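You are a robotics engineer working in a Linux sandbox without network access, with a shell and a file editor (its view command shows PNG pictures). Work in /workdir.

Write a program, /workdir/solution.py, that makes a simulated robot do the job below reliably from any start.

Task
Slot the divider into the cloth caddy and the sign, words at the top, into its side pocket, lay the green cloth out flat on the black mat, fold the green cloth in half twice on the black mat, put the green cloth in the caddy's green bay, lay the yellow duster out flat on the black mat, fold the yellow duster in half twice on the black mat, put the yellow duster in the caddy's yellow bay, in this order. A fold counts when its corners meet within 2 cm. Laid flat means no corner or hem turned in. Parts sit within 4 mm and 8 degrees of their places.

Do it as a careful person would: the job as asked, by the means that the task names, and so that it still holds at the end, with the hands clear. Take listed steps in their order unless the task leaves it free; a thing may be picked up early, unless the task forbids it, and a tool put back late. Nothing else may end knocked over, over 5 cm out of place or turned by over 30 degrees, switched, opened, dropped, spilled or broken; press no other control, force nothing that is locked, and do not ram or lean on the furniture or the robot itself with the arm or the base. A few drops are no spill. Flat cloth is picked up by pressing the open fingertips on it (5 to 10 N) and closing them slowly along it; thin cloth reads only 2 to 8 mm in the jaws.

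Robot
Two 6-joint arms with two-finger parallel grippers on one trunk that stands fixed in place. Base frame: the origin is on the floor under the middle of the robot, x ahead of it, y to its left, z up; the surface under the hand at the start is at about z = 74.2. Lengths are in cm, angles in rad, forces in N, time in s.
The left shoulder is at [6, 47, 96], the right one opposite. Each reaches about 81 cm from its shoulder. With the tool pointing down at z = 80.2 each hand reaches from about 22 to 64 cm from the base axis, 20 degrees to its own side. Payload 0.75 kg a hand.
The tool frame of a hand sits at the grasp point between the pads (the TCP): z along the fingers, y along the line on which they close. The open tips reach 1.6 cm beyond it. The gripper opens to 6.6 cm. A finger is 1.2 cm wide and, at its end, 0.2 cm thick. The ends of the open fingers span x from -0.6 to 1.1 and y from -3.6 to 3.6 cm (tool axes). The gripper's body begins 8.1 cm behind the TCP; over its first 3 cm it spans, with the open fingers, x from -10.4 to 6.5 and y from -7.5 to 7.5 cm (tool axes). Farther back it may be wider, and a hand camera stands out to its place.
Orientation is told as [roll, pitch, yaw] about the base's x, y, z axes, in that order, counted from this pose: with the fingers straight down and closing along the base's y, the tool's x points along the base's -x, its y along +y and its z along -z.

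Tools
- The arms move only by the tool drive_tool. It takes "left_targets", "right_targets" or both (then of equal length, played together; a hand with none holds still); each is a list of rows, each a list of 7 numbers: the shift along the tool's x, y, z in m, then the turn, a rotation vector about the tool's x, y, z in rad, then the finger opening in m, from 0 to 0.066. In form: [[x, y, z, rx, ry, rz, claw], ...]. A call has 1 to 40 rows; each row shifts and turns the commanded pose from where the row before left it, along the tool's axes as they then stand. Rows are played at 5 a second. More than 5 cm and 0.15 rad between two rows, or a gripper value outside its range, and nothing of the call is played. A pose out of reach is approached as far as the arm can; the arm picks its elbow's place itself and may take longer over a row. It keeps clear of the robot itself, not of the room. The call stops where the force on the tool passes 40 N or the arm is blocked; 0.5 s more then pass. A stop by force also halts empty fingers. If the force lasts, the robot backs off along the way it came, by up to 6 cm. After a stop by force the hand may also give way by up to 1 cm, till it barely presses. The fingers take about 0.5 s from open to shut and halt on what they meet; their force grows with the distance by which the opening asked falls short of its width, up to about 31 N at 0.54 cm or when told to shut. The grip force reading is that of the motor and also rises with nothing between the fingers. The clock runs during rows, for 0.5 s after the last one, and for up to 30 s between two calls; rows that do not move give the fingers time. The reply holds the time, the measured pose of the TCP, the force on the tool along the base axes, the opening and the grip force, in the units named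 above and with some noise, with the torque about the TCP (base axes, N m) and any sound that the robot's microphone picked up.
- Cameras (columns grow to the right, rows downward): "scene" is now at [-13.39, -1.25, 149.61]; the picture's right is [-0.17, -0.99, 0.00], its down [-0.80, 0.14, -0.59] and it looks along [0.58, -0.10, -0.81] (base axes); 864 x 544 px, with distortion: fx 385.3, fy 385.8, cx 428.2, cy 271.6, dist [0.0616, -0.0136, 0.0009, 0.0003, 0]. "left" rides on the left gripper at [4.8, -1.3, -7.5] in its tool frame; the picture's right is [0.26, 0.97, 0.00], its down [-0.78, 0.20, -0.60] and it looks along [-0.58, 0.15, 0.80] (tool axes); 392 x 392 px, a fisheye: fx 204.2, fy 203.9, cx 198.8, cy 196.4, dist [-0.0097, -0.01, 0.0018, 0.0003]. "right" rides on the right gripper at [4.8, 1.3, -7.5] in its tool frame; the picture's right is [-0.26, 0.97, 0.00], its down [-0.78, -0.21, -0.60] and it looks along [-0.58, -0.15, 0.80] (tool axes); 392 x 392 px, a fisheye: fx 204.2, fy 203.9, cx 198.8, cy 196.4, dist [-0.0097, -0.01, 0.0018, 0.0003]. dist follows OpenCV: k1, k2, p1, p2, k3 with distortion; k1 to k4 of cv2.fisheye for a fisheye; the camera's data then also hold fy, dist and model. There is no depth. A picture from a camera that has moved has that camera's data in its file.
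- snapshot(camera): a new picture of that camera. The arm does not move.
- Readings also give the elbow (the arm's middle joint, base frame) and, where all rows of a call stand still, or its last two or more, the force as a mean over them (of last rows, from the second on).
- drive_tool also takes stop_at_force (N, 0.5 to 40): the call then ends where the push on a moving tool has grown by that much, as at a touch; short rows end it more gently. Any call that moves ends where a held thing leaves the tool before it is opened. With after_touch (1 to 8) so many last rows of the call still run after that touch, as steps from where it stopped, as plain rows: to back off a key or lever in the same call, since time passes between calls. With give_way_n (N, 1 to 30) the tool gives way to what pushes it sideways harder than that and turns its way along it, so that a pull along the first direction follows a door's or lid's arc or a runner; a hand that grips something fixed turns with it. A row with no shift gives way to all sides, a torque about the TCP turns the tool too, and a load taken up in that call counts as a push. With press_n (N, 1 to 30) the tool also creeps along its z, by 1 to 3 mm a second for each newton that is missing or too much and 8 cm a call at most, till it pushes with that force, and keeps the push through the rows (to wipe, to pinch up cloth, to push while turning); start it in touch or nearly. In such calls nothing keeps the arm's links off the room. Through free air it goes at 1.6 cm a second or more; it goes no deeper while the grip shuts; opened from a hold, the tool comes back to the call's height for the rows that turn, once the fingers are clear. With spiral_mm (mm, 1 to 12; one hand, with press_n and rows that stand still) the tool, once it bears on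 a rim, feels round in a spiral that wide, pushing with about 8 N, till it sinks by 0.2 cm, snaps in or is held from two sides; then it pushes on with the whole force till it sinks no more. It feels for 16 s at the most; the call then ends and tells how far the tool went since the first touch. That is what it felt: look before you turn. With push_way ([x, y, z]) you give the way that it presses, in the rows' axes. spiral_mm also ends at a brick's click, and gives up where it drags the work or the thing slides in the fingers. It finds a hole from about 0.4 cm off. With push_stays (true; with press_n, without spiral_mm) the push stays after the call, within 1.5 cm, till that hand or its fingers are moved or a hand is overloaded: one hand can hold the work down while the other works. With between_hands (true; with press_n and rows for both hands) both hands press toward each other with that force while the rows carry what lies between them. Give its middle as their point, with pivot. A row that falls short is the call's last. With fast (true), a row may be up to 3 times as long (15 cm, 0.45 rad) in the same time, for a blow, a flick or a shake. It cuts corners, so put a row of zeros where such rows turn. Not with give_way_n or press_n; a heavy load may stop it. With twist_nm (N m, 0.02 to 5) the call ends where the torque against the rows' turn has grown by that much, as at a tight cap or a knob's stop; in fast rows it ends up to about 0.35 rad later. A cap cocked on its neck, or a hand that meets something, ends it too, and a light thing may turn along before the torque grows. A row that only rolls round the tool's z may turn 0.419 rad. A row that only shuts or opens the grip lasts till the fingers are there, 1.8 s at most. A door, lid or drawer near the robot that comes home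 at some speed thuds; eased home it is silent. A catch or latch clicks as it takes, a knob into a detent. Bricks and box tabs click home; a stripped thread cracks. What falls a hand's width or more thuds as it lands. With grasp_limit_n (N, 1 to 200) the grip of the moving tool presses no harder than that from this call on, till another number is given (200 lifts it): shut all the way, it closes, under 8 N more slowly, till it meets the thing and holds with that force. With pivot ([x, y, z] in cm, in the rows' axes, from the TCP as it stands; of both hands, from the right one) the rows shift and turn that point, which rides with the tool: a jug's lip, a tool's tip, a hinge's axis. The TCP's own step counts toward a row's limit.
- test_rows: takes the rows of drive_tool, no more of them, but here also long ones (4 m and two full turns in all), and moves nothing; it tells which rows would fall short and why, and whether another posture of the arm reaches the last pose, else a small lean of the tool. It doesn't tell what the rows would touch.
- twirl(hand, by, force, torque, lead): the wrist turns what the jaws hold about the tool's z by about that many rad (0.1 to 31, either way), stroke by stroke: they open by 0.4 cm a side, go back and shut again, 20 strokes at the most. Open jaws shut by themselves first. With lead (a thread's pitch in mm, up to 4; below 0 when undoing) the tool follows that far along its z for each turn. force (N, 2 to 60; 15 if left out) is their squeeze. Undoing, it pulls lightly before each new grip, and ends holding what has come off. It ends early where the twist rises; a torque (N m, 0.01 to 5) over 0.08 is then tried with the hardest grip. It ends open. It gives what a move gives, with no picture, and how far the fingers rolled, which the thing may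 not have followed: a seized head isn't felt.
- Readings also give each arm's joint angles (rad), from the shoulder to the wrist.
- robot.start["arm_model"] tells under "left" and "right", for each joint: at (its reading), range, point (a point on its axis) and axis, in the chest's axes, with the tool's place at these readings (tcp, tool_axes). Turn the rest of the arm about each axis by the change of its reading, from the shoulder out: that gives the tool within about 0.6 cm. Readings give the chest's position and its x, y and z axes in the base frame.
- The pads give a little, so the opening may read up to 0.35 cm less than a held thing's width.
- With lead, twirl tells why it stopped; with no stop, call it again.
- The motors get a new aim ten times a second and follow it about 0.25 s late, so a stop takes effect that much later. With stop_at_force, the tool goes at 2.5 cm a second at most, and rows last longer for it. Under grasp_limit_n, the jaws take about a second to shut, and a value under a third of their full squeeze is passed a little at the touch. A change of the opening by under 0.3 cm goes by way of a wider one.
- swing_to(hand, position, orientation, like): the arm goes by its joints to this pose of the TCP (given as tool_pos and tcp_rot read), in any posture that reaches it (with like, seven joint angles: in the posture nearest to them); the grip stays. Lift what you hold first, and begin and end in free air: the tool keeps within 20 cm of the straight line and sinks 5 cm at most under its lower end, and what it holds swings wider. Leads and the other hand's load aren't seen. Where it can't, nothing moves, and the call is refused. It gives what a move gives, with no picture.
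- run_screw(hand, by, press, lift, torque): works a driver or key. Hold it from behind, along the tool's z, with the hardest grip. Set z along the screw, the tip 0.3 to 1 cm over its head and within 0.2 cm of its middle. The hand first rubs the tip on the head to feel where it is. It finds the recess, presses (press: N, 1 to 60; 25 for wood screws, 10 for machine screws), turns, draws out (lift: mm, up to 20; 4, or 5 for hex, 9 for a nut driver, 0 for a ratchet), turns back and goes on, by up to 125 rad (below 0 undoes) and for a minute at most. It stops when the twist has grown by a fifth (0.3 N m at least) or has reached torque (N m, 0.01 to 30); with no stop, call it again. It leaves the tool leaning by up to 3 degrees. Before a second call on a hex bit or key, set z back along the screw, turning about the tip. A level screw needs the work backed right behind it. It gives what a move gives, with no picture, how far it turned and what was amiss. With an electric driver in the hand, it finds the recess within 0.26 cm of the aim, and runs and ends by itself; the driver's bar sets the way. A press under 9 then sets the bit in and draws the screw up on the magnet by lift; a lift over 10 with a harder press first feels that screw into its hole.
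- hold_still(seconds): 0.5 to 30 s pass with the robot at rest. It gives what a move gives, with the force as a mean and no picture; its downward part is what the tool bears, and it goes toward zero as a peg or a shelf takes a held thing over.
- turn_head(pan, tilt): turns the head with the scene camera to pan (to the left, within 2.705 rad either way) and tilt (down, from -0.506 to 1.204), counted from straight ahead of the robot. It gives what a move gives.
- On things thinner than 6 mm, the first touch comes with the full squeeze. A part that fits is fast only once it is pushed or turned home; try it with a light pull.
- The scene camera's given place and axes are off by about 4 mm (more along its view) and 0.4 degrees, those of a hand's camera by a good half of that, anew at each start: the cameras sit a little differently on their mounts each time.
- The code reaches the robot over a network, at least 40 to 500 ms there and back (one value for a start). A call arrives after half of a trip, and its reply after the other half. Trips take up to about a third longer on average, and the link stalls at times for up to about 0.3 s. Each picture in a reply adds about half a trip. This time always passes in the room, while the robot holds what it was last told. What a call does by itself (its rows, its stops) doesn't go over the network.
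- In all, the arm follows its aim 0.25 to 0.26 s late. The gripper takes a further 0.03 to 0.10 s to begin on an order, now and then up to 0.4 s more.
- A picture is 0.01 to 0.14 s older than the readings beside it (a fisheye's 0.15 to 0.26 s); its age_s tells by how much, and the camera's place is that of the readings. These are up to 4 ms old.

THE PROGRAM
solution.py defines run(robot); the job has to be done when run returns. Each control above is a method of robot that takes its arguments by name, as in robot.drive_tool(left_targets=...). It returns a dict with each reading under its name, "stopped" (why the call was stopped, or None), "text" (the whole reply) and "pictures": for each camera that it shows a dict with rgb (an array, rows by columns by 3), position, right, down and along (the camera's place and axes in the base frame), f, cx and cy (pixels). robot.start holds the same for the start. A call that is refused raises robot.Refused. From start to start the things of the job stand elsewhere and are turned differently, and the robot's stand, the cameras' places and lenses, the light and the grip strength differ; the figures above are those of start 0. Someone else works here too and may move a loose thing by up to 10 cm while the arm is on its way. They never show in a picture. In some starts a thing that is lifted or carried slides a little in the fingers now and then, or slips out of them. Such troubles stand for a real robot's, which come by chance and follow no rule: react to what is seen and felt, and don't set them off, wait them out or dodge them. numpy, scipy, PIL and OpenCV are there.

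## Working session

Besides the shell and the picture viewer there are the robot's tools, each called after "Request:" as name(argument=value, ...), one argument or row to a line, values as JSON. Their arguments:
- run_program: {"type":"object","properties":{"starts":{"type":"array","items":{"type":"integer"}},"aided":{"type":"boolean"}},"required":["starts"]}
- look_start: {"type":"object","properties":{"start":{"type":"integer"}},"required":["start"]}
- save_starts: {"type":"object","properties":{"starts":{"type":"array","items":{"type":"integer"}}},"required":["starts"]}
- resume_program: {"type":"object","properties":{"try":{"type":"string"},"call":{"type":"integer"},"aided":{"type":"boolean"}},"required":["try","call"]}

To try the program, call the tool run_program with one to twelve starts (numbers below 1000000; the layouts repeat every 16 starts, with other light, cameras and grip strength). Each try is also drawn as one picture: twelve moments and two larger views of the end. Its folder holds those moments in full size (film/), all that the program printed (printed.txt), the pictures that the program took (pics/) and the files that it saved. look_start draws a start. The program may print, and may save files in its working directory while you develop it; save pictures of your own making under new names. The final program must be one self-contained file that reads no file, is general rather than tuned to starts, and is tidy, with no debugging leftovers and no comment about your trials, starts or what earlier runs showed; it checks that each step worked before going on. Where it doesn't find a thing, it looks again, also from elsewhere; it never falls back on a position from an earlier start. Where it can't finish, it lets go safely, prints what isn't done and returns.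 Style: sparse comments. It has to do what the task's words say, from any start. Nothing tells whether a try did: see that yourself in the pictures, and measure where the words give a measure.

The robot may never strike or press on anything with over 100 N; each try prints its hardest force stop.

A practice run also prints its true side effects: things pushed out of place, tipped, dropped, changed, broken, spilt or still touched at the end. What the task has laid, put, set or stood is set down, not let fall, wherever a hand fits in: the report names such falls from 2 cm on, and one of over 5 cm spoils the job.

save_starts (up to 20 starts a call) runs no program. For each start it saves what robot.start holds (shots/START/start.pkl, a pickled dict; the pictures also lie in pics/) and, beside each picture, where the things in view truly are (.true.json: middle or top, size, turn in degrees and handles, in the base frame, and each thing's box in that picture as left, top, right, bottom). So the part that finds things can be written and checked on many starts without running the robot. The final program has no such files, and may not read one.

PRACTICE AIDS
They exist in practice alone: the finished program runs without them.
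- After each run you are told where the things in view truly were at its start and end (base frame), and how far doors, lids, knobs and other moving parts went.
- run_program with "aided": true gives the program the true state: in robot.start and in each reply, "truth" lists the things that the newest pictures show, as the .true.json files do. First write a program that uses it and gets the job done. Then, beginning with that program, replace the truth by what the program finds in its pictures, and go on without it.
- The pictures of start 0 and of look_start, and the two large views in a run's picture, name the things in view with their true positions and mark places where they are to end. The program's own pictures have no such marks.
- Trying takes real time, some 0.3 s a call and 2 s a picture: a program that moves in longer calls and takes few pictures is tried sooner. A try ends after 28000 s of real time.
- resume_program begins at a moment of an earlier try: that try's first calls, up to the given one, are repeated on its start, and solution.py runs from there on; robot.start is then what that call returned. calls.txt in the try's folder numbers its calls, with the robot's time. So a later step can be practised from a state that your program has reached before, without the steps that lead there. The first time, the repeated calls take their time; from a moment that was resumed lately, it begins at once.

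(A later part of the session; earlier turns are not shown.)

```bash
cd /workdir && ls && wc -l src/*.py dev/dbg.py dev/p_s.py && cat b.sh && cat src/a_geom.py src/c_arm.py
```

```text
__pycache__
b.sh
dev
pics
runs
shots
solution.py
src
start0
v
   106 src/a_geom.py
   130 src/b_edges.py
   316 src/c_arm.py
   248 src/d_world.py
   314 src/e_plates.py
    93 src/f_outline.py
   321 src/g_hands.py
   226 src/h_spread.py
   201 src/i_fold.py
   147 dev/dbg.py
    63 dev/p_s.py
  2165 total
#!/bin/bash
cd /workdir; cat src/[a-y]_*.py dev/dbg.py dev/$1.py > solution.py; python -m py_compile solution.py && python dev/lint.py solution.py && echo BUILT $(date)
import re
from itertools import islice, product

import cv2
import numpy as np
from scipy import ndimage as ndi
from scipy.optimize import least_squares
from scipy.spatial.transform import Rotation

UP = np.array([0.0, 0.0, 1.0])
POINT_DOWN = np.diag([-1.0, 1.0, -1.0])


def unit(v):
    v = np.asarray(v, float)
    return v / np.maximum(np.linalg.norm(v, axis=-1, keepdims=True), 1e-9)


def norm(v):
    return float(np.linalg.norm(v))


def turn(vector):
    return cv2.Rodrigues(np.asarray(vector, float))[0]


def turn_of(matrix):
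    return Rotation.from_matrix(matrix).as_rotvec()


def wrap(angle, period=2 * np.pi):
    return (angle + period / 2) % period - period / 2


def at(xy, z):
    xy = np.asarray(xy, float)[..., :2]
    return np.concatenate([xy, np.broadcast_to(z, xy.shape[:-1])[..., None]], -1)


def heading(angle):
    return np.array([np.cos(angle), np.sin(angle)])


def angle_of(v):
    return float(np.arctan2(v[1], v[0]))


def left_of(v):
    return np.array([-v[1], v[0]])


class View:
    """A picture with its camera model."""

    def __init__(self, picture):
        self.rgb = np.asarray(picture["rgb"])
        self.pos = np.array(picture["position"], float)
        u, _, vt = np.linalg.svd(np.array([picture[k] for k in ("right", "down", "along")], float).T)
        self.axes = u @ vt
        self.focal = np.array([picture["f"], picture.get("fy", picture["f"])], float)
        self.centre = np.array([picture["cx"], picture["cy"]], float)
        self.dist = np.array(picture["dist"], float)
        self.fisheye = picture["model"] == "fisheye"

    def project(self, points, pos=None, axes=None):
        p = (np.asarray(points, float) - (self.pos if pos is None else pos)) @ (self.axes if axes is None else axes)
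        k = self.dist
        if self.fisheye:
            r = np.maximum(np.hypot(p[..., 0], p[..., 1]), 1e-9)
            t = np.arctan2(r, p[..., 2])
            s = np.minimum(t * t, 3.0)
            xy = p[..., :2] * (t * (1 + s * (k[0] + s * (k[1] + s * (k[2] + s * k[3])))) / r)[..., None]
        else:
            x, y = np.moveaxis(p[..., :2] / np.maximum(p[..., 2:], 1e-3), -1, 0)
            s = np.minimum(x * x + y * y, 3.0)
            g = 1 + s * (k[0] + s * (k[1] + s * k[4]))
            xy = np.stack([x * g + 2 * k[2] * x * y + k[3] * (s + 2 * x * x),
                           y * g + k[2] * (s + 2 * y * y) + 2 * k[3] * x * y], -1)
        return xy * self.focal + self.centre

    def rays(self, pixels):
        pixels = np.asarray(pixels, float)
        xy = (pixels.reshape(-1, 2) - self.centre) / self.focal
        k = self.dist
        if self.fisheye:
            r = np.maximum(np.linalg.norm(xy, axis=1), 1e-9)
            t = r
            for _ in range(5):
                s = t * t
                t = r / (1 + s * (k[0] + s * (k[1] + s * (k[2] + s * k[3]))))
            d = np.c_[xy * (np.sin(t) / r)[:, None], np.cos(t)]
        else:
            d = unit(at(cv2.undistortPoints(xy[:, None], np.eye(3), k)[:, 0], 1.0))
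        return (d @ self.axes.T).reshape(pixels.shape[:-1] + (3,))

    def on_plane(self, pixels, z):
        d = self.rays(pixels)
        return self.pos + d * ((z - self.pos[2]) / np.minimum(d[..., 2], -0.02))[..., None]


def sample(image, pixels, outside=0.0):
    pixels = np.asarray(pixels, np.float32)
    grid = pixels if pixels.ndim == 3 else pixels.reshape(-1, 1, 2)
    out = cv2.remap(image, np.ascontiguousarray(grid), None, cv2.INTER_LINEAR,
                    borderMode=cv2.BORDER_CONSTANT, borderValue=(outside,) * 3)
    return out.reshape(pixels.shape[:-1] + image.shape[2:])


SURFACE = 74.2
TIP = 1.6
OPEN = 6.6
ROW_TIME = 0.2
TRIM_LIMIT = np.array([3.0] * 3 + [0.15] * 3)


class Pose:
    """A rigid frame; for a hand also the finger opening and how hard it is to press down."""

    def __init__(self, pos, axes=np.eye(3), grip=None, push=0.0):
        self.pos, self.axes, self.grip, self.push = np.array(pos, float), np.array(axes, float), grip, push

    def __matmul__(self, other):
        if isinstance(other, Pose):
            return Pose(self.pos + self.axes @ other.pos, self.axes @ other.axes)
        return np.asarray(other, float) @ self.axes.T + self.pos

    def inverse(self):
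        return Pose(-self.pos @ self.axes, self.axes.T)

    def shifted(self, by, grip=None):
        return Pose(self.pos + by, self.axes, self.grip if grip is None else grip)

    def raised(self, by, grip=None):
        return self.shifted(UP * by, grip)

    def opened(self, grip):
        return Pose(self.pos, self.axes, grip)

    def twisted(self, twist):
        return Pose(self.pos + twist[:3], turn(twist[3:]) @ self.axes, self.grip)

    def twist_to(self, other):
        return np.r_[other.pos - self.pos, turn_of(other.axes @ self.axes.T)]

    @property
    def yaw(self):
        return angle_of(self.axes[:, 0])

    @property
    def facing(self):
        """Heading of a hand."""
        return angle_of(-left_of(self.axes[:, 1]))

    @property
    def tip(self):
        return self.pos + TIP * self.axes[:, 2]


def level(xy, z, yaw):
    return Pose(at(xy, z), turn(UP * yaw))


def hand_axes(yaw, lean=0.0, cant=0.0):
    """Fingers down and closing across the heading yaw; they lean towards that heading and cant to its left."""
    return turn(UP * yaw) @ turn([cant, 0, 0]) @ turn([0, -lean, 0]) @ POINT_DOWN


def tips_at(tip, axes, grip=None):
    return Pose(tip - TIP * axes[:, 2], axes, grip)


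class Arm:
    """One arm: its reach, its command, and how its true pose differs from the read one."""

    SPREAD = np.r_[[0.04] * 6, [0.5, 0.5, 0.15], [0.2] * 3, [0.004] * 3]
    LOOSENESS = np.diag([0.08] * 3 + [0.003] * 3) ** 2
    FRICTION = np.array([4.0, 10.0, 5.5, 1.0, 1.0, 5.0]) / 1000
    STIFFNESS = np.array([2.4, 2.4, 2.7, 1.1, 1.1, 1.1]) * 1e4

    def __init__(self, name, start):
        self.name = name
        model = start["arm_model"][name]
        points = np.array(model["point"]) + start["chest position"]
        self.shoulder = points[1]
        self.side = np.sign(self.shoulder[1])
        self.upper, self.fore = norm(points[3] - points[1]), norm(points[5] - points[3])
        self.hand = norm(np.array(model["tcp"]) + start["chest position"] - points[5])
        self.information, self.evidence = np.diag(self.SPREAD ** -2), np.zeros(len(self.SPREAD))
        self.offsets = self.evidence.copy()
        self.update(start)
        self.aim = self.sent = self.read.opened(min(self.width, OPEN))
        self.trim, self.lead = np.zeros(6), np.zeros(6)

    def update(self, reply):
        axes = Rotation.from_euler("xyz", reply[self.name + "_tcp_rot"]).as_matrix() @ POINT_DOWN
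        self.read = Pose(reply[self.name + "_tool_pos"], axes)
        self.width = reply[self.name + "_grip_width"]
        self.force = np.array(reply.get(self.name + "_mean force", reply[self.name + "_force"]))

    def links(self, pose):
        wrist = pose.pos - self.hand * pose.axes[:, 2]
        span = wrist - self.shoulder
        out, far = unit(at(span, 0.0)), norm(span)
        rise = np.arcsin(span[2] / far) + np.arccos(
            np.clip((self.upper ** 2 + far ** 2 - self.fore ** 2) / (2 * self.upper * far), -1, 1))
        return out, rise, self.shoulder + self.upper * (np.cos(rise) * out + np.sin(rise) * UP), wrist

    def roll(self, pose):
        """Angle of the last joint."""
        _, _, elbow, wrist = self.links(pose)
        hinge = unit(np.cross(wrist - elbow, pose.axes[:, 2]))
        return float(np.arctan2(hinge @ pose.axes[:, 0], hinge @ pose.axes[:, 1]))

    def slack(self, pose):
        """How far, in cm, the pose lies inside the arm's comfortable range."""
        out, rise, elbow, wrist = self.links(pose)
        fore, z = unit(wrist - elbow), pose.axes[:, 2]
        bend, hinge = np.arccos(np.clip(fore @ z, -1, 1)), unit(np.cross(fore, z))
        span = norm(wrist - self.shoulder)
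        return float(min(self.upper + self.fore - 0.6 - span, span - 16, 12 * (rise - 0.19), 12 * (bend - 0.25),
                         12 * (2.1 - bend), 8 * (2.8 - abs(self.roll(pose))), 8 * (hinge @ np.cross(UP, out) - 0.2)))

    def error_basis(self, pose):
        """Twists of the tool (first nine) and its camera (all) per unit of each unknown offset."""
        out, _, elbow, wrist = self.links(pose)
        across, fore, z = np.cross(UP, out), unit(wrist - elbow), pose.axes[:, 2]
        joints = ((UP, self.shoulder), (across, self.shoulder), (across, elbow), (fore, wrist),
                  (unit(np.cross(fore, z)), wrist), (z, wrist))
        lens = pose @ [4.8, -1.3 * self.side, -7.5]
        turns = [np.r_[np.cross(a, pose.pos - p), a] for a, p in joints + tuple((a, lens) for a in pose.axes.T)]
        shifts = [np.r_[a, 0, 0, 0] for a in (*np.eye(3), *pose.axes.T)]
        return np.array(turns[:6] + shifts + turns[6:]).T

    def error(self, read):
        return self.error_basis(read)[:, :9] @ self.offsets[:9]

    def learn(self, twist, covariance):
        basis, weight = self.error_basis(self.read), np.linalg.inv(covariance + self.LOOSENESS)
        self.information = self.information + basis.T @ weight @ basis
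        self.evidence = self.evidence + basis.T @ weight @ twist
        self.offsets = np.linalg.solve(self.information, self.evidence)

    def to_read(self, pose):
        guess = pose.twisted(-self.error(pose))
        return pose.twisted(-self.error(guess))

    @property
    def pose(self):
        return self.read.twisted(self.error(self.read))

    @property
    def goal(self):
        return self.aim.twisted(self.error(self.aim))

    def reaches(self, *poses, slack=0.0):
        error = self.error(poses[0]) if self.slack(poses[0]) > -6 else np.zeros(6)
        return all(self.slack(p.twisted(-error)) >= slack for p in poses)

    def reaching(self, tip, yaw, lean=0.0, cant=0.0, grip=None, slack=0.5):
        """Pose with the fingertips at tip, leaning and canted as little more than asked as the reach allows."""
        low = tip[2] < SURFACE + 5
        options = [(abs(l - lean) + 1.6 * abs(c - cant) + (l - lean) ** 2, l, c)
                   for l in lean + np.arange(-0.5, 1.3, 0.05) for c in cant + np.arange(-0.7, 0.75, 0.1)
                   if np.hypot(l, c) < (0.7 if low else 1.35)]
        error, best = self.error(tips_at(tip, hand_axes(yaw, lean, cant))), (-np.inf, None)
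        for _, l, c in sorted(options):
            pose = tips_at(tip, hand_axes(yaw, l, c), grip)
            room = self.slack(pose.twisted(-error))
            if room >= slack:
                return pose
            best = max(best, (room, pose), key=lambda b: b[0])
        return best[1]

    def bearing(self, point):
        return angle_of(np.asarray(point)[:2] - self.shoulder[:2])

    def between(self, a, b, share):
        """Pose on the way from a to b, turning the way that the last joint allows."""
        turning = wrap(angle_of(b.axes[:, 1]) - angle_of(a.axes[:, 1]))
        if abs(turning) > 1.0 and min(-a.axes[2, 2], -b.axes[2, 2]) > 0.4:
            expected = self.roll(a) - self.roll(b) + wrap(self.bearing(b.pos) - self.bearing(a.pos))
            turning = expected + wrap(turning - expected)
        rest = turn_of(turn(-UP * turning) @ b.axes @ a.axes.T)
        return Pose(a.pos + share * (b.pos - a.pos), turn(UP * turning * share) @ turn(rest * share) @ a.axes,
                    a.grip + share * (b.grip - a.grip)), abs(turning) + norm(rest)

    def overcome(self, twist, pose):
        """Leads each joint's command by its friction, the way that it is to move."""
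        jacobian = self.error_basis(pose)[:, :6]
        if pose.push:
            # the joints are wound up so that the fingertips press straight down and do not skid
            self.lead = np.zeros(6)
            return jacobian @ (jacobian[2] * -pose.push / self.STIFFNESS)
        step = np.linalg.solve(jacobian, twist)
        self.lead = np.clip(self.lead + 5 * np.sign(step) * np.maximum(np.abs(step) - 3e-4, 0), -self.FRICTION, self.FRICTION)
        return jacobian @ self.lead

    def row_to(self, pose):
        command = pose.twisted(self.trim + self.overcome(self.aim.twist_to(pose), pose))
        shift, spin = (command.pos - self.sent.pos) @ self.sent.axes, turn_of(self.sent.axes.T @ command.axes)
        shift, spin = shift * min(1.0, 4.95 / max(norm(shift), 1e-9)), spin * min(1.0, 0.148 / max(norm(spin), 1e-9))
        self.aim, self.sent = pose, self.sent @ Pose(shift, turn(spin))
        return [float(v) for v in (*(shift / 100), *spin, np.clip(pose.grip, 0, OPEN) / 100)]

    def resume(self, sent):
        self.sent, self.aim = sent, self.read.opened(self.aim.grip)

    def body(self, grip):
        """Points on the outside of the hand, in the tool's frame."""
        fingers = [[x, side * (grip / 2 + y), z] for side in (-1, 1) for z, wide, thick in
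                   ((TIP, 0.6, 0.2), (0, 0.8, 1.0), (-1.5, 1.0, 1.8), (-3, 1.3, 3.2), (-4.5, 1.8, 4.2), (-6.5, 2.0, 4.2))
                   for x in (-wide, wide) for y in (0, thick)]
        rail = [[x, y, z] for x in (-3.5, 3.5) for y in np.linspace(-7.5, 7.5, 7) for z in (-8.1, -11.5)]
        camera = [[x, y - 1.3 * self.side, z] for x in (3.5, 6.5) for y in (-1.4, 1.4) for z in (-6.4, -9)]
        bracket = [[x, y, z] for x in (-7, -10.6) for y in (-3, 0, 3) for z in (-8.1, -11, -14)]
        wrist = [[x, y, z] for x in (-3, 3) for y in (-3.5, 3.5) for z in (-15, -19, -23)]
        return np.array(fingers + rail + camera + bracket + wrist)


class Rig:
    """Moves both arms in true coordinates."""

    def __init__(self, robot):
        self.robot = robot
        self.left, self.right = Arm("left", robot.start), Arm("right", robot.start)
        self.arms = (self.left, self.right)
        self.reply = robot.start

    def other(self, arm):
        return self.right if arm is self.left else self.left

    def note(self, reply):
        self.reply = reply
        for arm in self.arms:
            arm.update(reply)

    def play(self, paths, **options):
        """Plays lists of read poses as rows; gives the reason if it was stopped."""
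        first, count, skip = 0, max(len(p) for p in paths.values()), 0
        while first < count:
            rows, trails = {}, {}
            for arm, path in paths.items():
                rows[arm.name + "_targets"], trails[arm] = [], [(arm.sent, arm.aim)]
                for pose in path[first:first + 40]:
                    rows[arm.name + "_targets"].append(arm.row_to(pose))
                    trails[arm].append((arm.sent, arm.aim))
            self.note(self.robot.drive_tool(**rows, **options))
            stopped, played = self.reply["stopped"], min(count - first, 40)
            short = re.findall(r"(\w+) hand out of reach.*?row (\d+)", self.reply["text"])
            ends = re.findall(r"row (\d+)", stopped or "")[:1] or [number for _, number in short]
            row = min([played] + [max(int(number), 1) for number in ends])
            for arm, trail in trails.items():
                arm.sent, arm.aim = trail[row]
                if stopped and "row's line" in stopped:
                    way = unit(arm.sent.pos - trail[row - 1][0].pos)
                    arm.resume(arm.sent.shifted(way * ((arm.read.pos - arm.sent.pos) @ way)))
                elif stopped or arm.name in dict(short):
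                    arm.resume(arm.read)
                elif "press_n" in options:
                    way = arm.sent.axes @ options["push_way"]
                    arm.resume(arm.sent.shifted(way * ((arm.read.pos - arm.sent.pos) @ way + 0.4)))
            if stopped:
                return stopped
            # a row that falls short ends the call; the rest of the way is taken up a little farther on
            skip += row < played
            first = min(first + row + skip, count - 1) if row < played else first + row
        return None

    def press(self, paths, force, **options):
        """Plays the paths while the hands press down."""
        way = unit(sum(-UP @ arm.sent.axes for arm in paths))
        return self.play(paths, press_n=force, push_way=[float(v) for v in way], **options)

    def move(self, paths, speed=20.0, grip_speed=12.0, rest=0, **options):
        """Moves hands together through equally many true poses; speed (cm/s) may be given per leg."""
        paths = {arm: [p] if isinstance(p, Pose) else list(p) for arm, p in paths.items()}
        legs = max(len(p) for p in paths.values())
        steps = {arm: [arm.aim] for arm in paths}
        for leg, pace in enumerate(np.broadcast_to(speed, legs)):
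            ends, count = {}, 1
            for arm, path in paths.items():
                a, b = steps[arm][-1], arm.to_read(path[min(leg, len(path) - 1)])
                ends[arm] = a, b.opened(a.grip if b.grip is None else b.grip)
                count = max(count, norm(b.pos - a.pos) / (pace * ROW_TIME), arm.between(*ends[arm], 0)[1] / 0.13,
                            abs(ends[arm][1].grip - a.grip) / (grip_speed * ROW_TIME))
            count = int(np.ceil(count))
            for arm, (a, b) in ends.items():
                steps[arm] += [arm.between(a, b, k / count)[0] for k in range(1, count + 1)]
        return self.play({arm: s[1:] + [s[-1]] * rest for arm, s in steps.items()}, **options)

    def settle(self, *arms, within=0.2, angle=0.025, rounds=3, weights=(1, 1, 1)):
        """Trims the command in free air until the hands rest where they are aimed."""
        for _ in range(rounds):
            paths = {}
            for arm in arms:
                miss = arm.read.twist_to(arm.aim)
                if norm(miss[:3] * weights) > within or norm(miss[3:]) > angle:
                    miss *= min(0.8, 1.5 / max(norm(miss[:3]), 1e-6), 0.1 / max(norm(miss[3:]), 1e-6))
                    arm.trim = np.clip(arm.trim + miss, -TRIM_LIMIT, TRIM_LIMIT)
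                    arm.overcome(miss, arm.aim)
                    paths[arm] = [arm.aim] * 2
            if not paths or self.play(paths):
                break

    def grip(self, openings, speed=12.0, rest=1, **options):
        count = max(int(np.ceil(abs(o - arm.aim.grip) / (speed * ROW_TIME))) for arm, o in openings.items())
        return self.play({arm: [arm.aim.opened(g) for g in np.r_[np.linspace(arm.aim.grip, o, count + 1)[1:], [o] * rest]]
                          for arm, o in openings.items()}, **options)

    def parked(self, arm):
        return Pose(at(arm.shoulder + [21, -3 * arm.side, 0], SURFACE + 28), hand_axes(0.0), OPEN)

    def park(self, *arms):
        paths = {}
        for arm in arms or self.arms:
            here, home = arm.goal, self.parked(arm)
            if norm(here.pos - home.pos) > 3:
                inward = unit(at(arm.shoulder - here.pos, 0.0))
                rise = max(SURFACE + 16 - here.pos[2], 0.0)
                paths[arm] = [here.raised(rise / 2), here.shifted(UP * rise + inward * rise / 3), home]
        if paths:
            self.move(paths, 22)
```

```bash
cd /workdir && cat src/g_hands.py
```

```text
BITE = 2.7
PINCH_OPENING = 4.5
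HOVER = 5.0
LEANS = (0.1, 0.0, 0.2, -0.1, 0.3, -0.2, 0.4, -0.3, 0.5, -0.4, 0.6, -0.5)
DECK, DECK_SIZE = Pose([0, 0, 60]), (31, 80, 62)
HAND_BLOCKS = (((0, 0, -0.7), (2.4, 8, 4.6)), ((0, 0, -5.5), (4, 12.9, 5.2)), ((0, 0, -9.8), (7, 15, 3.4)),
               ((-6.8, 0, -11), (7.6, 6, 5.9)), ((5, 0, -7.7), (3, 5.4, 2.6)), ((0, 0, -17), (6, 7, 12)))


class Mishap(Exception):
    """The cloth slipped, or was not where it had been seen."""


class Pinch:
    """A place for the open fingertips; the hand's picture is checked within radius of point."""

    def __init__(self, arm, pose, point, radius, along=None, cost=0.0):
        self.arm, self.pose, self.point, self.radius, self.along, self.cost = arm, pose, point, radius, along, cost
        self.outer, self.offset, self.bite = 0.0, 0.0, BITE


def gap(*hands):
    """Clearance between two hands, each given as its arm and pose."""
    return min(box_distance(pose @ arm.body(pose.grip), other @ Pose(centre), size)
               for (arm, pose), (_, other) in (hands, hands[::-1]) for centre, size in HAND_BLOCKS)


def cant_towards(direction, facing, cant):
    return cant * np.sign(direction @ left_of(heading(facing)))


class Hands:
    """Seeing, pinching, carrying and letting go of cloth."""

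    def __init__(self, world):
        self.world, self.rig = world, world.rig
        self.held, self.missed = {}, []

    def seen(self, view, colour, plan, z):
        return sample(cloth_share(view, colour), view.project(at(plan.xy, z)), np.nan)

    def outline(self, colour, height=0.15):
        """The cloth as the head sees it, or None."""
        world, plan = self.world, self.world.plan
        view = world.overview()
        world.track_caddy(view)
        label = plan.fill(rectangle(world.bay(colour), LABEL_SIZE, 0.8))
        mask = (self.seen(view, colour, plan, SURFACE + height) > 0.45) & ~label
        for blob in blobs(morph(mask, cv2.MORPH_CLOSE, 1), 700):
            if world.table[blob].mean() > 0.4:
                return Outline(plan, ndi.binary_fill_holes(blob), SURFACE + height)
        return None

    def look(self, colour, height=0.15):
        self.stand_by()
        outline = self.outline(colour, height)
        if outline is None and not self.held:
            self.rig.park()
            for pan, tilt in ((0.0, 0.0), (0.45, 0.0), (-0.45, 0.0), (0.0, 0.25)):
                self.world.glance(pan, tilt)
                outline = outline or self.outline(colour, height)
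            self.world.glance(0.0, 0.0)
        DBG_look(self, colour, outline)
        if outline is None:
            raise Mishap("the cloth is not in sight")
        return outline

    def room(self, arm, pose):
        """Clearance of a hand from the caddy, what stands in it, the wall and the robot."""
        world, points = self.world, pose @ arm.body(pose.grip)
        plates = [plate.distance(points, world.caddy @ plate.seat) for plate in world.fitted]
        return min(plates + [world.caddy_gap(points), world.mat.pos[0] + 30 - points[:, 0].max(), box_distance(points, DECK, DECK_SIZE)])

    def fitting(self, arm, tip, yaw, opening, cant=0.0, leans=LEANS):
        """Poses with the open fingertips at tip that the arm reaches and has room for."""
        other, fingers = self.rig.other(arm), tip + np.outer(np.linspace(-0.5, 0.5, 7) * opening, at(left_of(heading(yaw)), 0.0))
        if self.world.caddy_gap(fingers) < 0.8:
            return
        for lean in leans:
            pose = tips_at(tip, hand_axes(yaw, lean, cant), opening)
            if arm.reaches(pose.raised(-0.7), pose, slack=X.slack) and arm.reaches(pose.raised(HOVER + 1), slack=X.slack - 0.4) and self.room(arm, pose) > 0.8:
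                if other not in self.held or gap((arm, pose), (other, other.goal.opened(0.0))) > 3.0:
                    yield abs(lean - 0.05) + 0.1 * abs(arm.roll(pose)), pose

    def edge_pinches(self, arm, outline, corner, ahead, offsets=(1.5, 2.2, 3.0, 4.0, 5.0)):
        """Ways of pinching an edge beside a corner with one fingertip on the cloth, the best first."""
        along = corner.ahead if ahead else corner.behind
        found = []
        for skew in (0, 0.2, -0.2, 0.4, -0.4):
            across = heading(angle_of(along) + skew + (np.pi / 2 if ahead else -np.pi / 2))
            for offset in offsets:
                rim = outline.rim(corner.xy + offset * along, across)
                if rim is not None and outline.inside(rim + BITE * across) > 1.0:
                    break
            else:
                continue
            tip = at(rim + (BITE - PINCH_OPENING / 2) * across, SURFACE)
            if box_distance(tip[None], self.world.caddy, TRAY_SIZE) < 0 or tip[0] < self.world.edge + 2:
                continue
            extra = 2 * abs(skew) + 0.3 * abs(offset - offsets[0]) + sum(norm(rim - spot) < 3 for spot in self.missed)
            for flip in (0, np.pi):
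                for cost, pose in islice(self.fitting(arm, tip, angle_of(along) + skew + flip, PINCH_OPENING), 4):
                    pinch = Pinch(arm, pose, rim, 5.5, heading(angle_of(along) + skew), cost + extra + 0.1 * flip)
                    pinch.outer, pinch.offset = -np.sign(across @ pose.axes[:2, 1]), offset
                    found.append(pinch)
        return sorted(found, key=lambda p: p.cost)

    def ridge_pinches(self, arm, tip, along, radius, opening=4.0, leans=LEANS, flips=(0, np.pi)):
        """Ways of raising a ridge that runs through tip, with both fingertips on the cloth, the best first."""
        found = [Pinch(arm, pose, tip[:2], radius, along, cost + 0.1 * flip) for flip in flips
                 for cost, pose in islice(self.fitting(arm, tip, angle_of(along) + flip, opening, leans=leans), 5)]
        return sorted(found, key=lambda p: p.cost)

    @staticmethod
    def together(first, second, least=3.5):
        pairs = sorted(product(first[:12], second[:12]), key=lambda p: p[0].cost + p[1].cost)
        return next((list(pair) for pair in pairs if gap(*((p.arm, p.pose) for p in pair)) > least), None)

    def hover(self, poses, height=SURFACE + 12):
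        """Brings hands to poses by a way above the things on the table."""
        paths = {}
        for arm, pose in poses.items():
            here = arm.goal
            far = norm((here.pos - pose.pos)[:2]) > 3 or abs(wrap(here.facing - pose.facing)) > 0.5
            away = here.raised(far * max(height - here.tip[2], 0), arm.aim.grip)
            above = (pose.raised(far * max(z - pose.tip[2], 0)) for z in height - np.arange(8))
            paths[arm] = [away if arm.reaches(away) else arm.reaching(away.tip, away.facing, grip=away.grip),
                          next(filter(arm.reaches, above), pose), pose]
        self.carry(paths, 24, rest=1)

    def locate(self, pinch, outline, colour, follow):
        """How far the hand is to move by its own picture; unless it is to follow the cloth, that is only checked."""
        arm, point = pinch.arm, pinch.point
        view = self.world.close_up(arm, learn=False)
        own = view.tool.twist_to(arm.pose) * [1, 1, 0, 0, 0, 1]
        if not pinch.radius:
            return own
        other = self.rig.other(arm)
        body = other.pose @ other.body(other.width)
        body = body[(body - view.pos) @ view.axes[:, 2] > 1]
        if len(body) > 2:
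            cv2.fillConvexPoly(view.classes, cv2.convexHull(view.project(body).astype(np.int32)), 0)
        patch = Plan(point - pinch.radius, point + pinch.radius, 0.2 + pinch.radius / 100)
        share = self.seen(view, colour, patch, outline.z)
        known = np.isfinite(share) & (np.linalg.norm(patch.xy - point, axis=-1) < pinch.radius)
        known &= np.abs(outline.inside(patch.xy)) < (5.5 if pinch.radius < 6 else 2.0)
        if known.sum() < 200:
            return own
        shift = np.zeros(2)
        for step, count in ((0.3, 8), (0.06, 4)):
            shifts = shift + step * np.array(list(product(range(-count, count + 1), repeat=2)))
            expected = np.clip(0.5 + 3 * outline.inside(patch.xy[known] - shifts[:, None]), 0, 1)
            misfit = np.abs(expected - share[known]).mean(1) + 0.008 * (shifts ** 2).sum(1)
            shift = shifts[misfit.argmin()]
        P('   locate', arm.name, shift, own[:2], view.fitted, round(misfit.min(), 3), known.sum()); DBG_aim(view, point, outline, shift)
        if misfit.min() > 0.25 - 0.05 * follow or norm(shift) > (2.6 if follow and misfit.min() < 0.12 else 1.8):
            self.missed.append(point)
            raise Mishap("the cloth is not where it was seen")
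        return own + np.r_[shift, 0, 0, 0, 0] * follow

    def reach_for(self, pinches, outline, colour, exact):
        """Brings the open fingertips onto the cloth."""
        self.hover({p.arm: p.pose.raised(HOVER) for p in pinches})
        for p in pinches:
            p.pose = p.pose.twisted(self.locate(p, outline, colour, not exact))
        self.carry({p.arm: p.pose.raised(1.5) for p in pinches}, 10, rest=1)
        self.rig.settle(*(p.arm for p in pinches), within=0.2, angle=0.012 if exact else 0.025, rounds=2 + exact, weights=(1, 1, 0.4))
        self.carry({p.arm: p.pose.raised(-0.3) for p in pinches}, 4)
        for _ in range(3 * exact):
            misses = {p: at(p.pose.tip - p.arm.pose.tip, 0.0) for p in pinches}
            P('   touch', [np.r_[miss @ p.pose.axes[:, 1], norm(miss)] for p, miss in misses.items()])
            off = [p for p, miss in misses.items() if abs(miss @ p.pose.axes[:, 1]) > 0.08 or norm(miss) > 0.5]
            if not off:
                break
            self.carry({p.arm: p.pose.raised(1.5) for p in off}, 8)
            for p in off:
                p.arm.trim[:3] += 0.8 * misses[p]
            self.carry({p.arm: [p.pose.raised(1.5), p.pose.raised(-0.3)] for p in off}, 4)

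    def rub(self, arms, openings, force, shifts=None):
        """Presses the fingertips down while they open or close."""
        touch = {arm: arm.aim.raised(arm.read.pos[2] - arm.aim.pos[2]) for arm in arms}
        stopped = self.rig.play({arm: [Pose(p.pos, p.axes, p.grip, (force + 2) * k) for k in (0.4, 0.7, 1, 1)] for arm, p in touch.items()})
        rows = {}
        for arm, p in touch.items():
            push, way = force + 2 + np.clip(force - arm.force[2], -5, 5), np.zeros(3) if shifts is None else shifts[arm]
            # the slight sway keeps the rows at their pace
            rows[arm] = [Pose(p.pos + p.axes[:, 0] * 0.012 * (k % 2) + way * (grip - openings[0]), p.axes, grip, push) for k, grip in enumerate(openings)]
        return stopped or self.rig.play(rows)

    def nip(self, pinches, force):
        """Closes the fingertips along the cloth, going on if it springs free on the way."""
        arms, opening = [p.arm for p in pinches], pinches[0].pose.grip
        for _ in range(3):
            stopped = self.rub(arms, np.r_[np.linspace(opening, 0, int(2 * opening) + 2), 0, 0], force)
            opening = min(arm.width for arm in arms)
            if "left the tool" not in (stopped or "") or opening < 0.1:
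                break
        return stopped

    def take(self, pinches, outline, colour, force=11.0, exact=False):
        self.reach_for(pinches, outline, colour, exact)
        self.grasped(pinches, self.nip(pinches, force))

    def grasped(self, pinches, stopped):
        for p in pinches:
            P('   pinched', p.arm.name, p.arm.width, 'at', p.point, p.arm.pose.tip - p.pose.tip, p.arm.force, ROBOT[0].time)
            self.held[p.arm] = p
        self.missed += [p.point for p in pinches]
        self.check(stopped)
        self.carry({p.arm: p.arm.pose.raised(2.5, 0.0) for p in pinches}, 8)
        self.missed = []

    def check(self, stopped):
        lost = [arm for arm in self.held if arm.width < 0.05 or "left the tool" in (stopped or "") and f"({arm.name} hand)" in stopped]
        for arm in lost:
            del self.held[arm]
        if lost or stopped:
            raise Mishap("the cloth slipped" if lost else stopped)

    def carry(self, paths, speed, **options):
        self.check(self.rig.move(paths, speed, **options))

    def insist(self, paths, speed, **options):
        """A motion that is taken up again after a stop."""
        for _ in range(3):
            if not self.rig.move(paths, speed, **options):
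                break

    def let_go(self, *arms):
        """Sets pinched edges down: the inner fingertip stays while the outer one strokes the hem out."""
        if not arms:
            return
        self.rig.move({arm: arm.goal.raised(SURFACE + 0.1 + 0.3 * arm.width - arm.goal.tip[2]) for arm in arms}, 8, stop_at_force=18)
        paths = {}
        for arm in arms:
            here, pinch = arm.goal, self.held.pop(arm)
            opening = pinch.bite + 0.8
            opened = here.shifted((unit(at(here.axes[:, 1], 0.0)) * pinch.outer + UP * abs(here.axes[2, 1])) * opening / 2, opening)
            paths[arm] = [opened, opened.raised(2.5), opened.raised(5.0, 6.0)]
        self.insist(paths, 10, grip_speed=4.5)

    def stroke(self, pinches, outline, colour):
        """Smooths corners: the inner fingertip holds the cloth while the outer one slides out over the corner."""
        arms = [p.arm for p in pinches]
        self.reach_for(pinches, outline, colour, False)
        self.rub(arms, np.r_[0.6, 0.6, np.linspace(0.6, 6.2, 9), 6.2], X.iron, {p.arm: at(p.along, 0.0) / 2 for p in pinches})
        self.insist({arm: arm.goal.raised(4.0) for arm in arms}, 10)

    def lift_free(self):
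        paths = {arm: [arm.goal.raised(0.5, max(arm.aim.grip, 3.0)), arm.goal.raised(max(SURFACE + 8 - arm.goal.tip[2], 0.5), PINCH_OPENING)]
                 for arm in self.rig.arms if arm not in self.held}
        if paths:
            self.insist(paths, 10)

    def recover(self):
        """Sets down on the mat whatever is still held."""
        mat = self.world.mat.pos
        self.lift_free()
        for attempt in range(2):
            try:
                self.stand_by()
                paths = {}
                for arm in self.held:
                    here, end = arm.goal, mat[:2] + (4, arm.side * (12 if len(self.held) > 1 else 3))
                    if here.tip[2] > SURFACE + 3.5 or box_distance(here.tip[None], self.world.mat, (*MAT_SIZE, 9)) > 0:
                        paths[arm] = [arm.reaching(at(xy, z), here.facing, 0.1, grip=0.0) for xy, z in
                                      ((here.tip, max(here.tip[2], SURFACE + 18)), (end - (12, 0), SURFACE + 22), (end, SURFACE + 2))]
                if paths:
                    self.carry(paths, 15)
                break
            except Mishap:
                continue
        self.let_go(*self.held)

    def stand_by(self):
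        """Takes the free hands out of the head's view of the mat."""
        poses = {}
        for arm in self.rig.arms:
            pose = tips_at(np.array([self.world.mat.pos[0] - 11, arm.side * 36, SURFACE + 19]), hand_axes(-arm.side * 1.0), PINCH_OPENING)
            if arm not in self.held and norm(arm.goal.pos - pose.pos) > 3:
                poses[arm] = pose
        if poses:
            self.hover(poses)

    def pair(self, middle, span, facings, angle=np.pi / 2, cant=0.0):
        """Poses of both hands holding a line; cant turns the fingers towards the robot."""
        reach, poses = at(heading(angle), 0.0) * span / 2, []
        for arm, facing in zip(self.rig.arms, facings):
            lean = (0.15 + max(24 - span, 0) * 0.045) * np.cos(facing - angle - (arm.side + 1) * np.pi / 2)
            poses.append(arm.reaching(middle + arm.side * reach, facing, lean, cant_towards(-heading(0.0), facing, cant), 0.0, 1.3))
        return poses

    def both(self, pairs, speed, **options):
        self.carry(dict(zip(self.rig.arms, zip(*pairs))), speed, **options)

    def span(self):
        return norm(self.rig.left.pose.tip - self.rig.right.pose.tip)

    def hang(self, middle, span):
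        """Lifts what both hands hold and brings it across in front of the robot; gives the hands' headings."""
        arms = self.rig.arms
        a, b = (arm.goal.tip for arm in arms)
        start, angle = (a + b) / 2, angle_of(a - b)
        facings, turns = np.array([arm.goal.facing for arm in arms]), np.zeros(2)
        for k, arm in enumerate(arms):
            # each hand turns its part of the cloth towards the other hand, the way that its last joint allows
            end = wrap(facings[k] - arm.side * np.pi / 2 - angle_of(self.held[arm].along) - arm.bearing(middle))
            turns[k] = end - wrap(facings[k] - arm.bearing(arm.goal.pos)) + arm.bearing(middle) - arm.bearing(arm.goal.pos)
        self.both([self.pair(at(start + (middle - start) * share, start[2] + (middle[2] - start[2]) * rise), span,
                             facings + turns * share, angle + wrap(np.pi / 2 - angle) * share)
                   for share, rise in ((0.05, 0.3), (0.2, 0.6), (0.5, 0.85), (0.8, 0.97), (1, 1))], 18, rest=1)
        return facings + turns

    def over_edge(self, length, end, height):
        """Way (x, z, share of the cant) that draws a hanging cloth over the table's edge, which combs it straight."""
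        edge, low = self.world.edge, max(0.45 * length, 6.5)
        return [(x, SURFACE + z, cant) for x, z, cant in (
            (edge - 3.5, length + 3, 0.5), (edge - 3.5, low, 1), (edge + 4, 0.6 * low, 1), (end - 4, height + 1, 1), (end, height, 1))]
```

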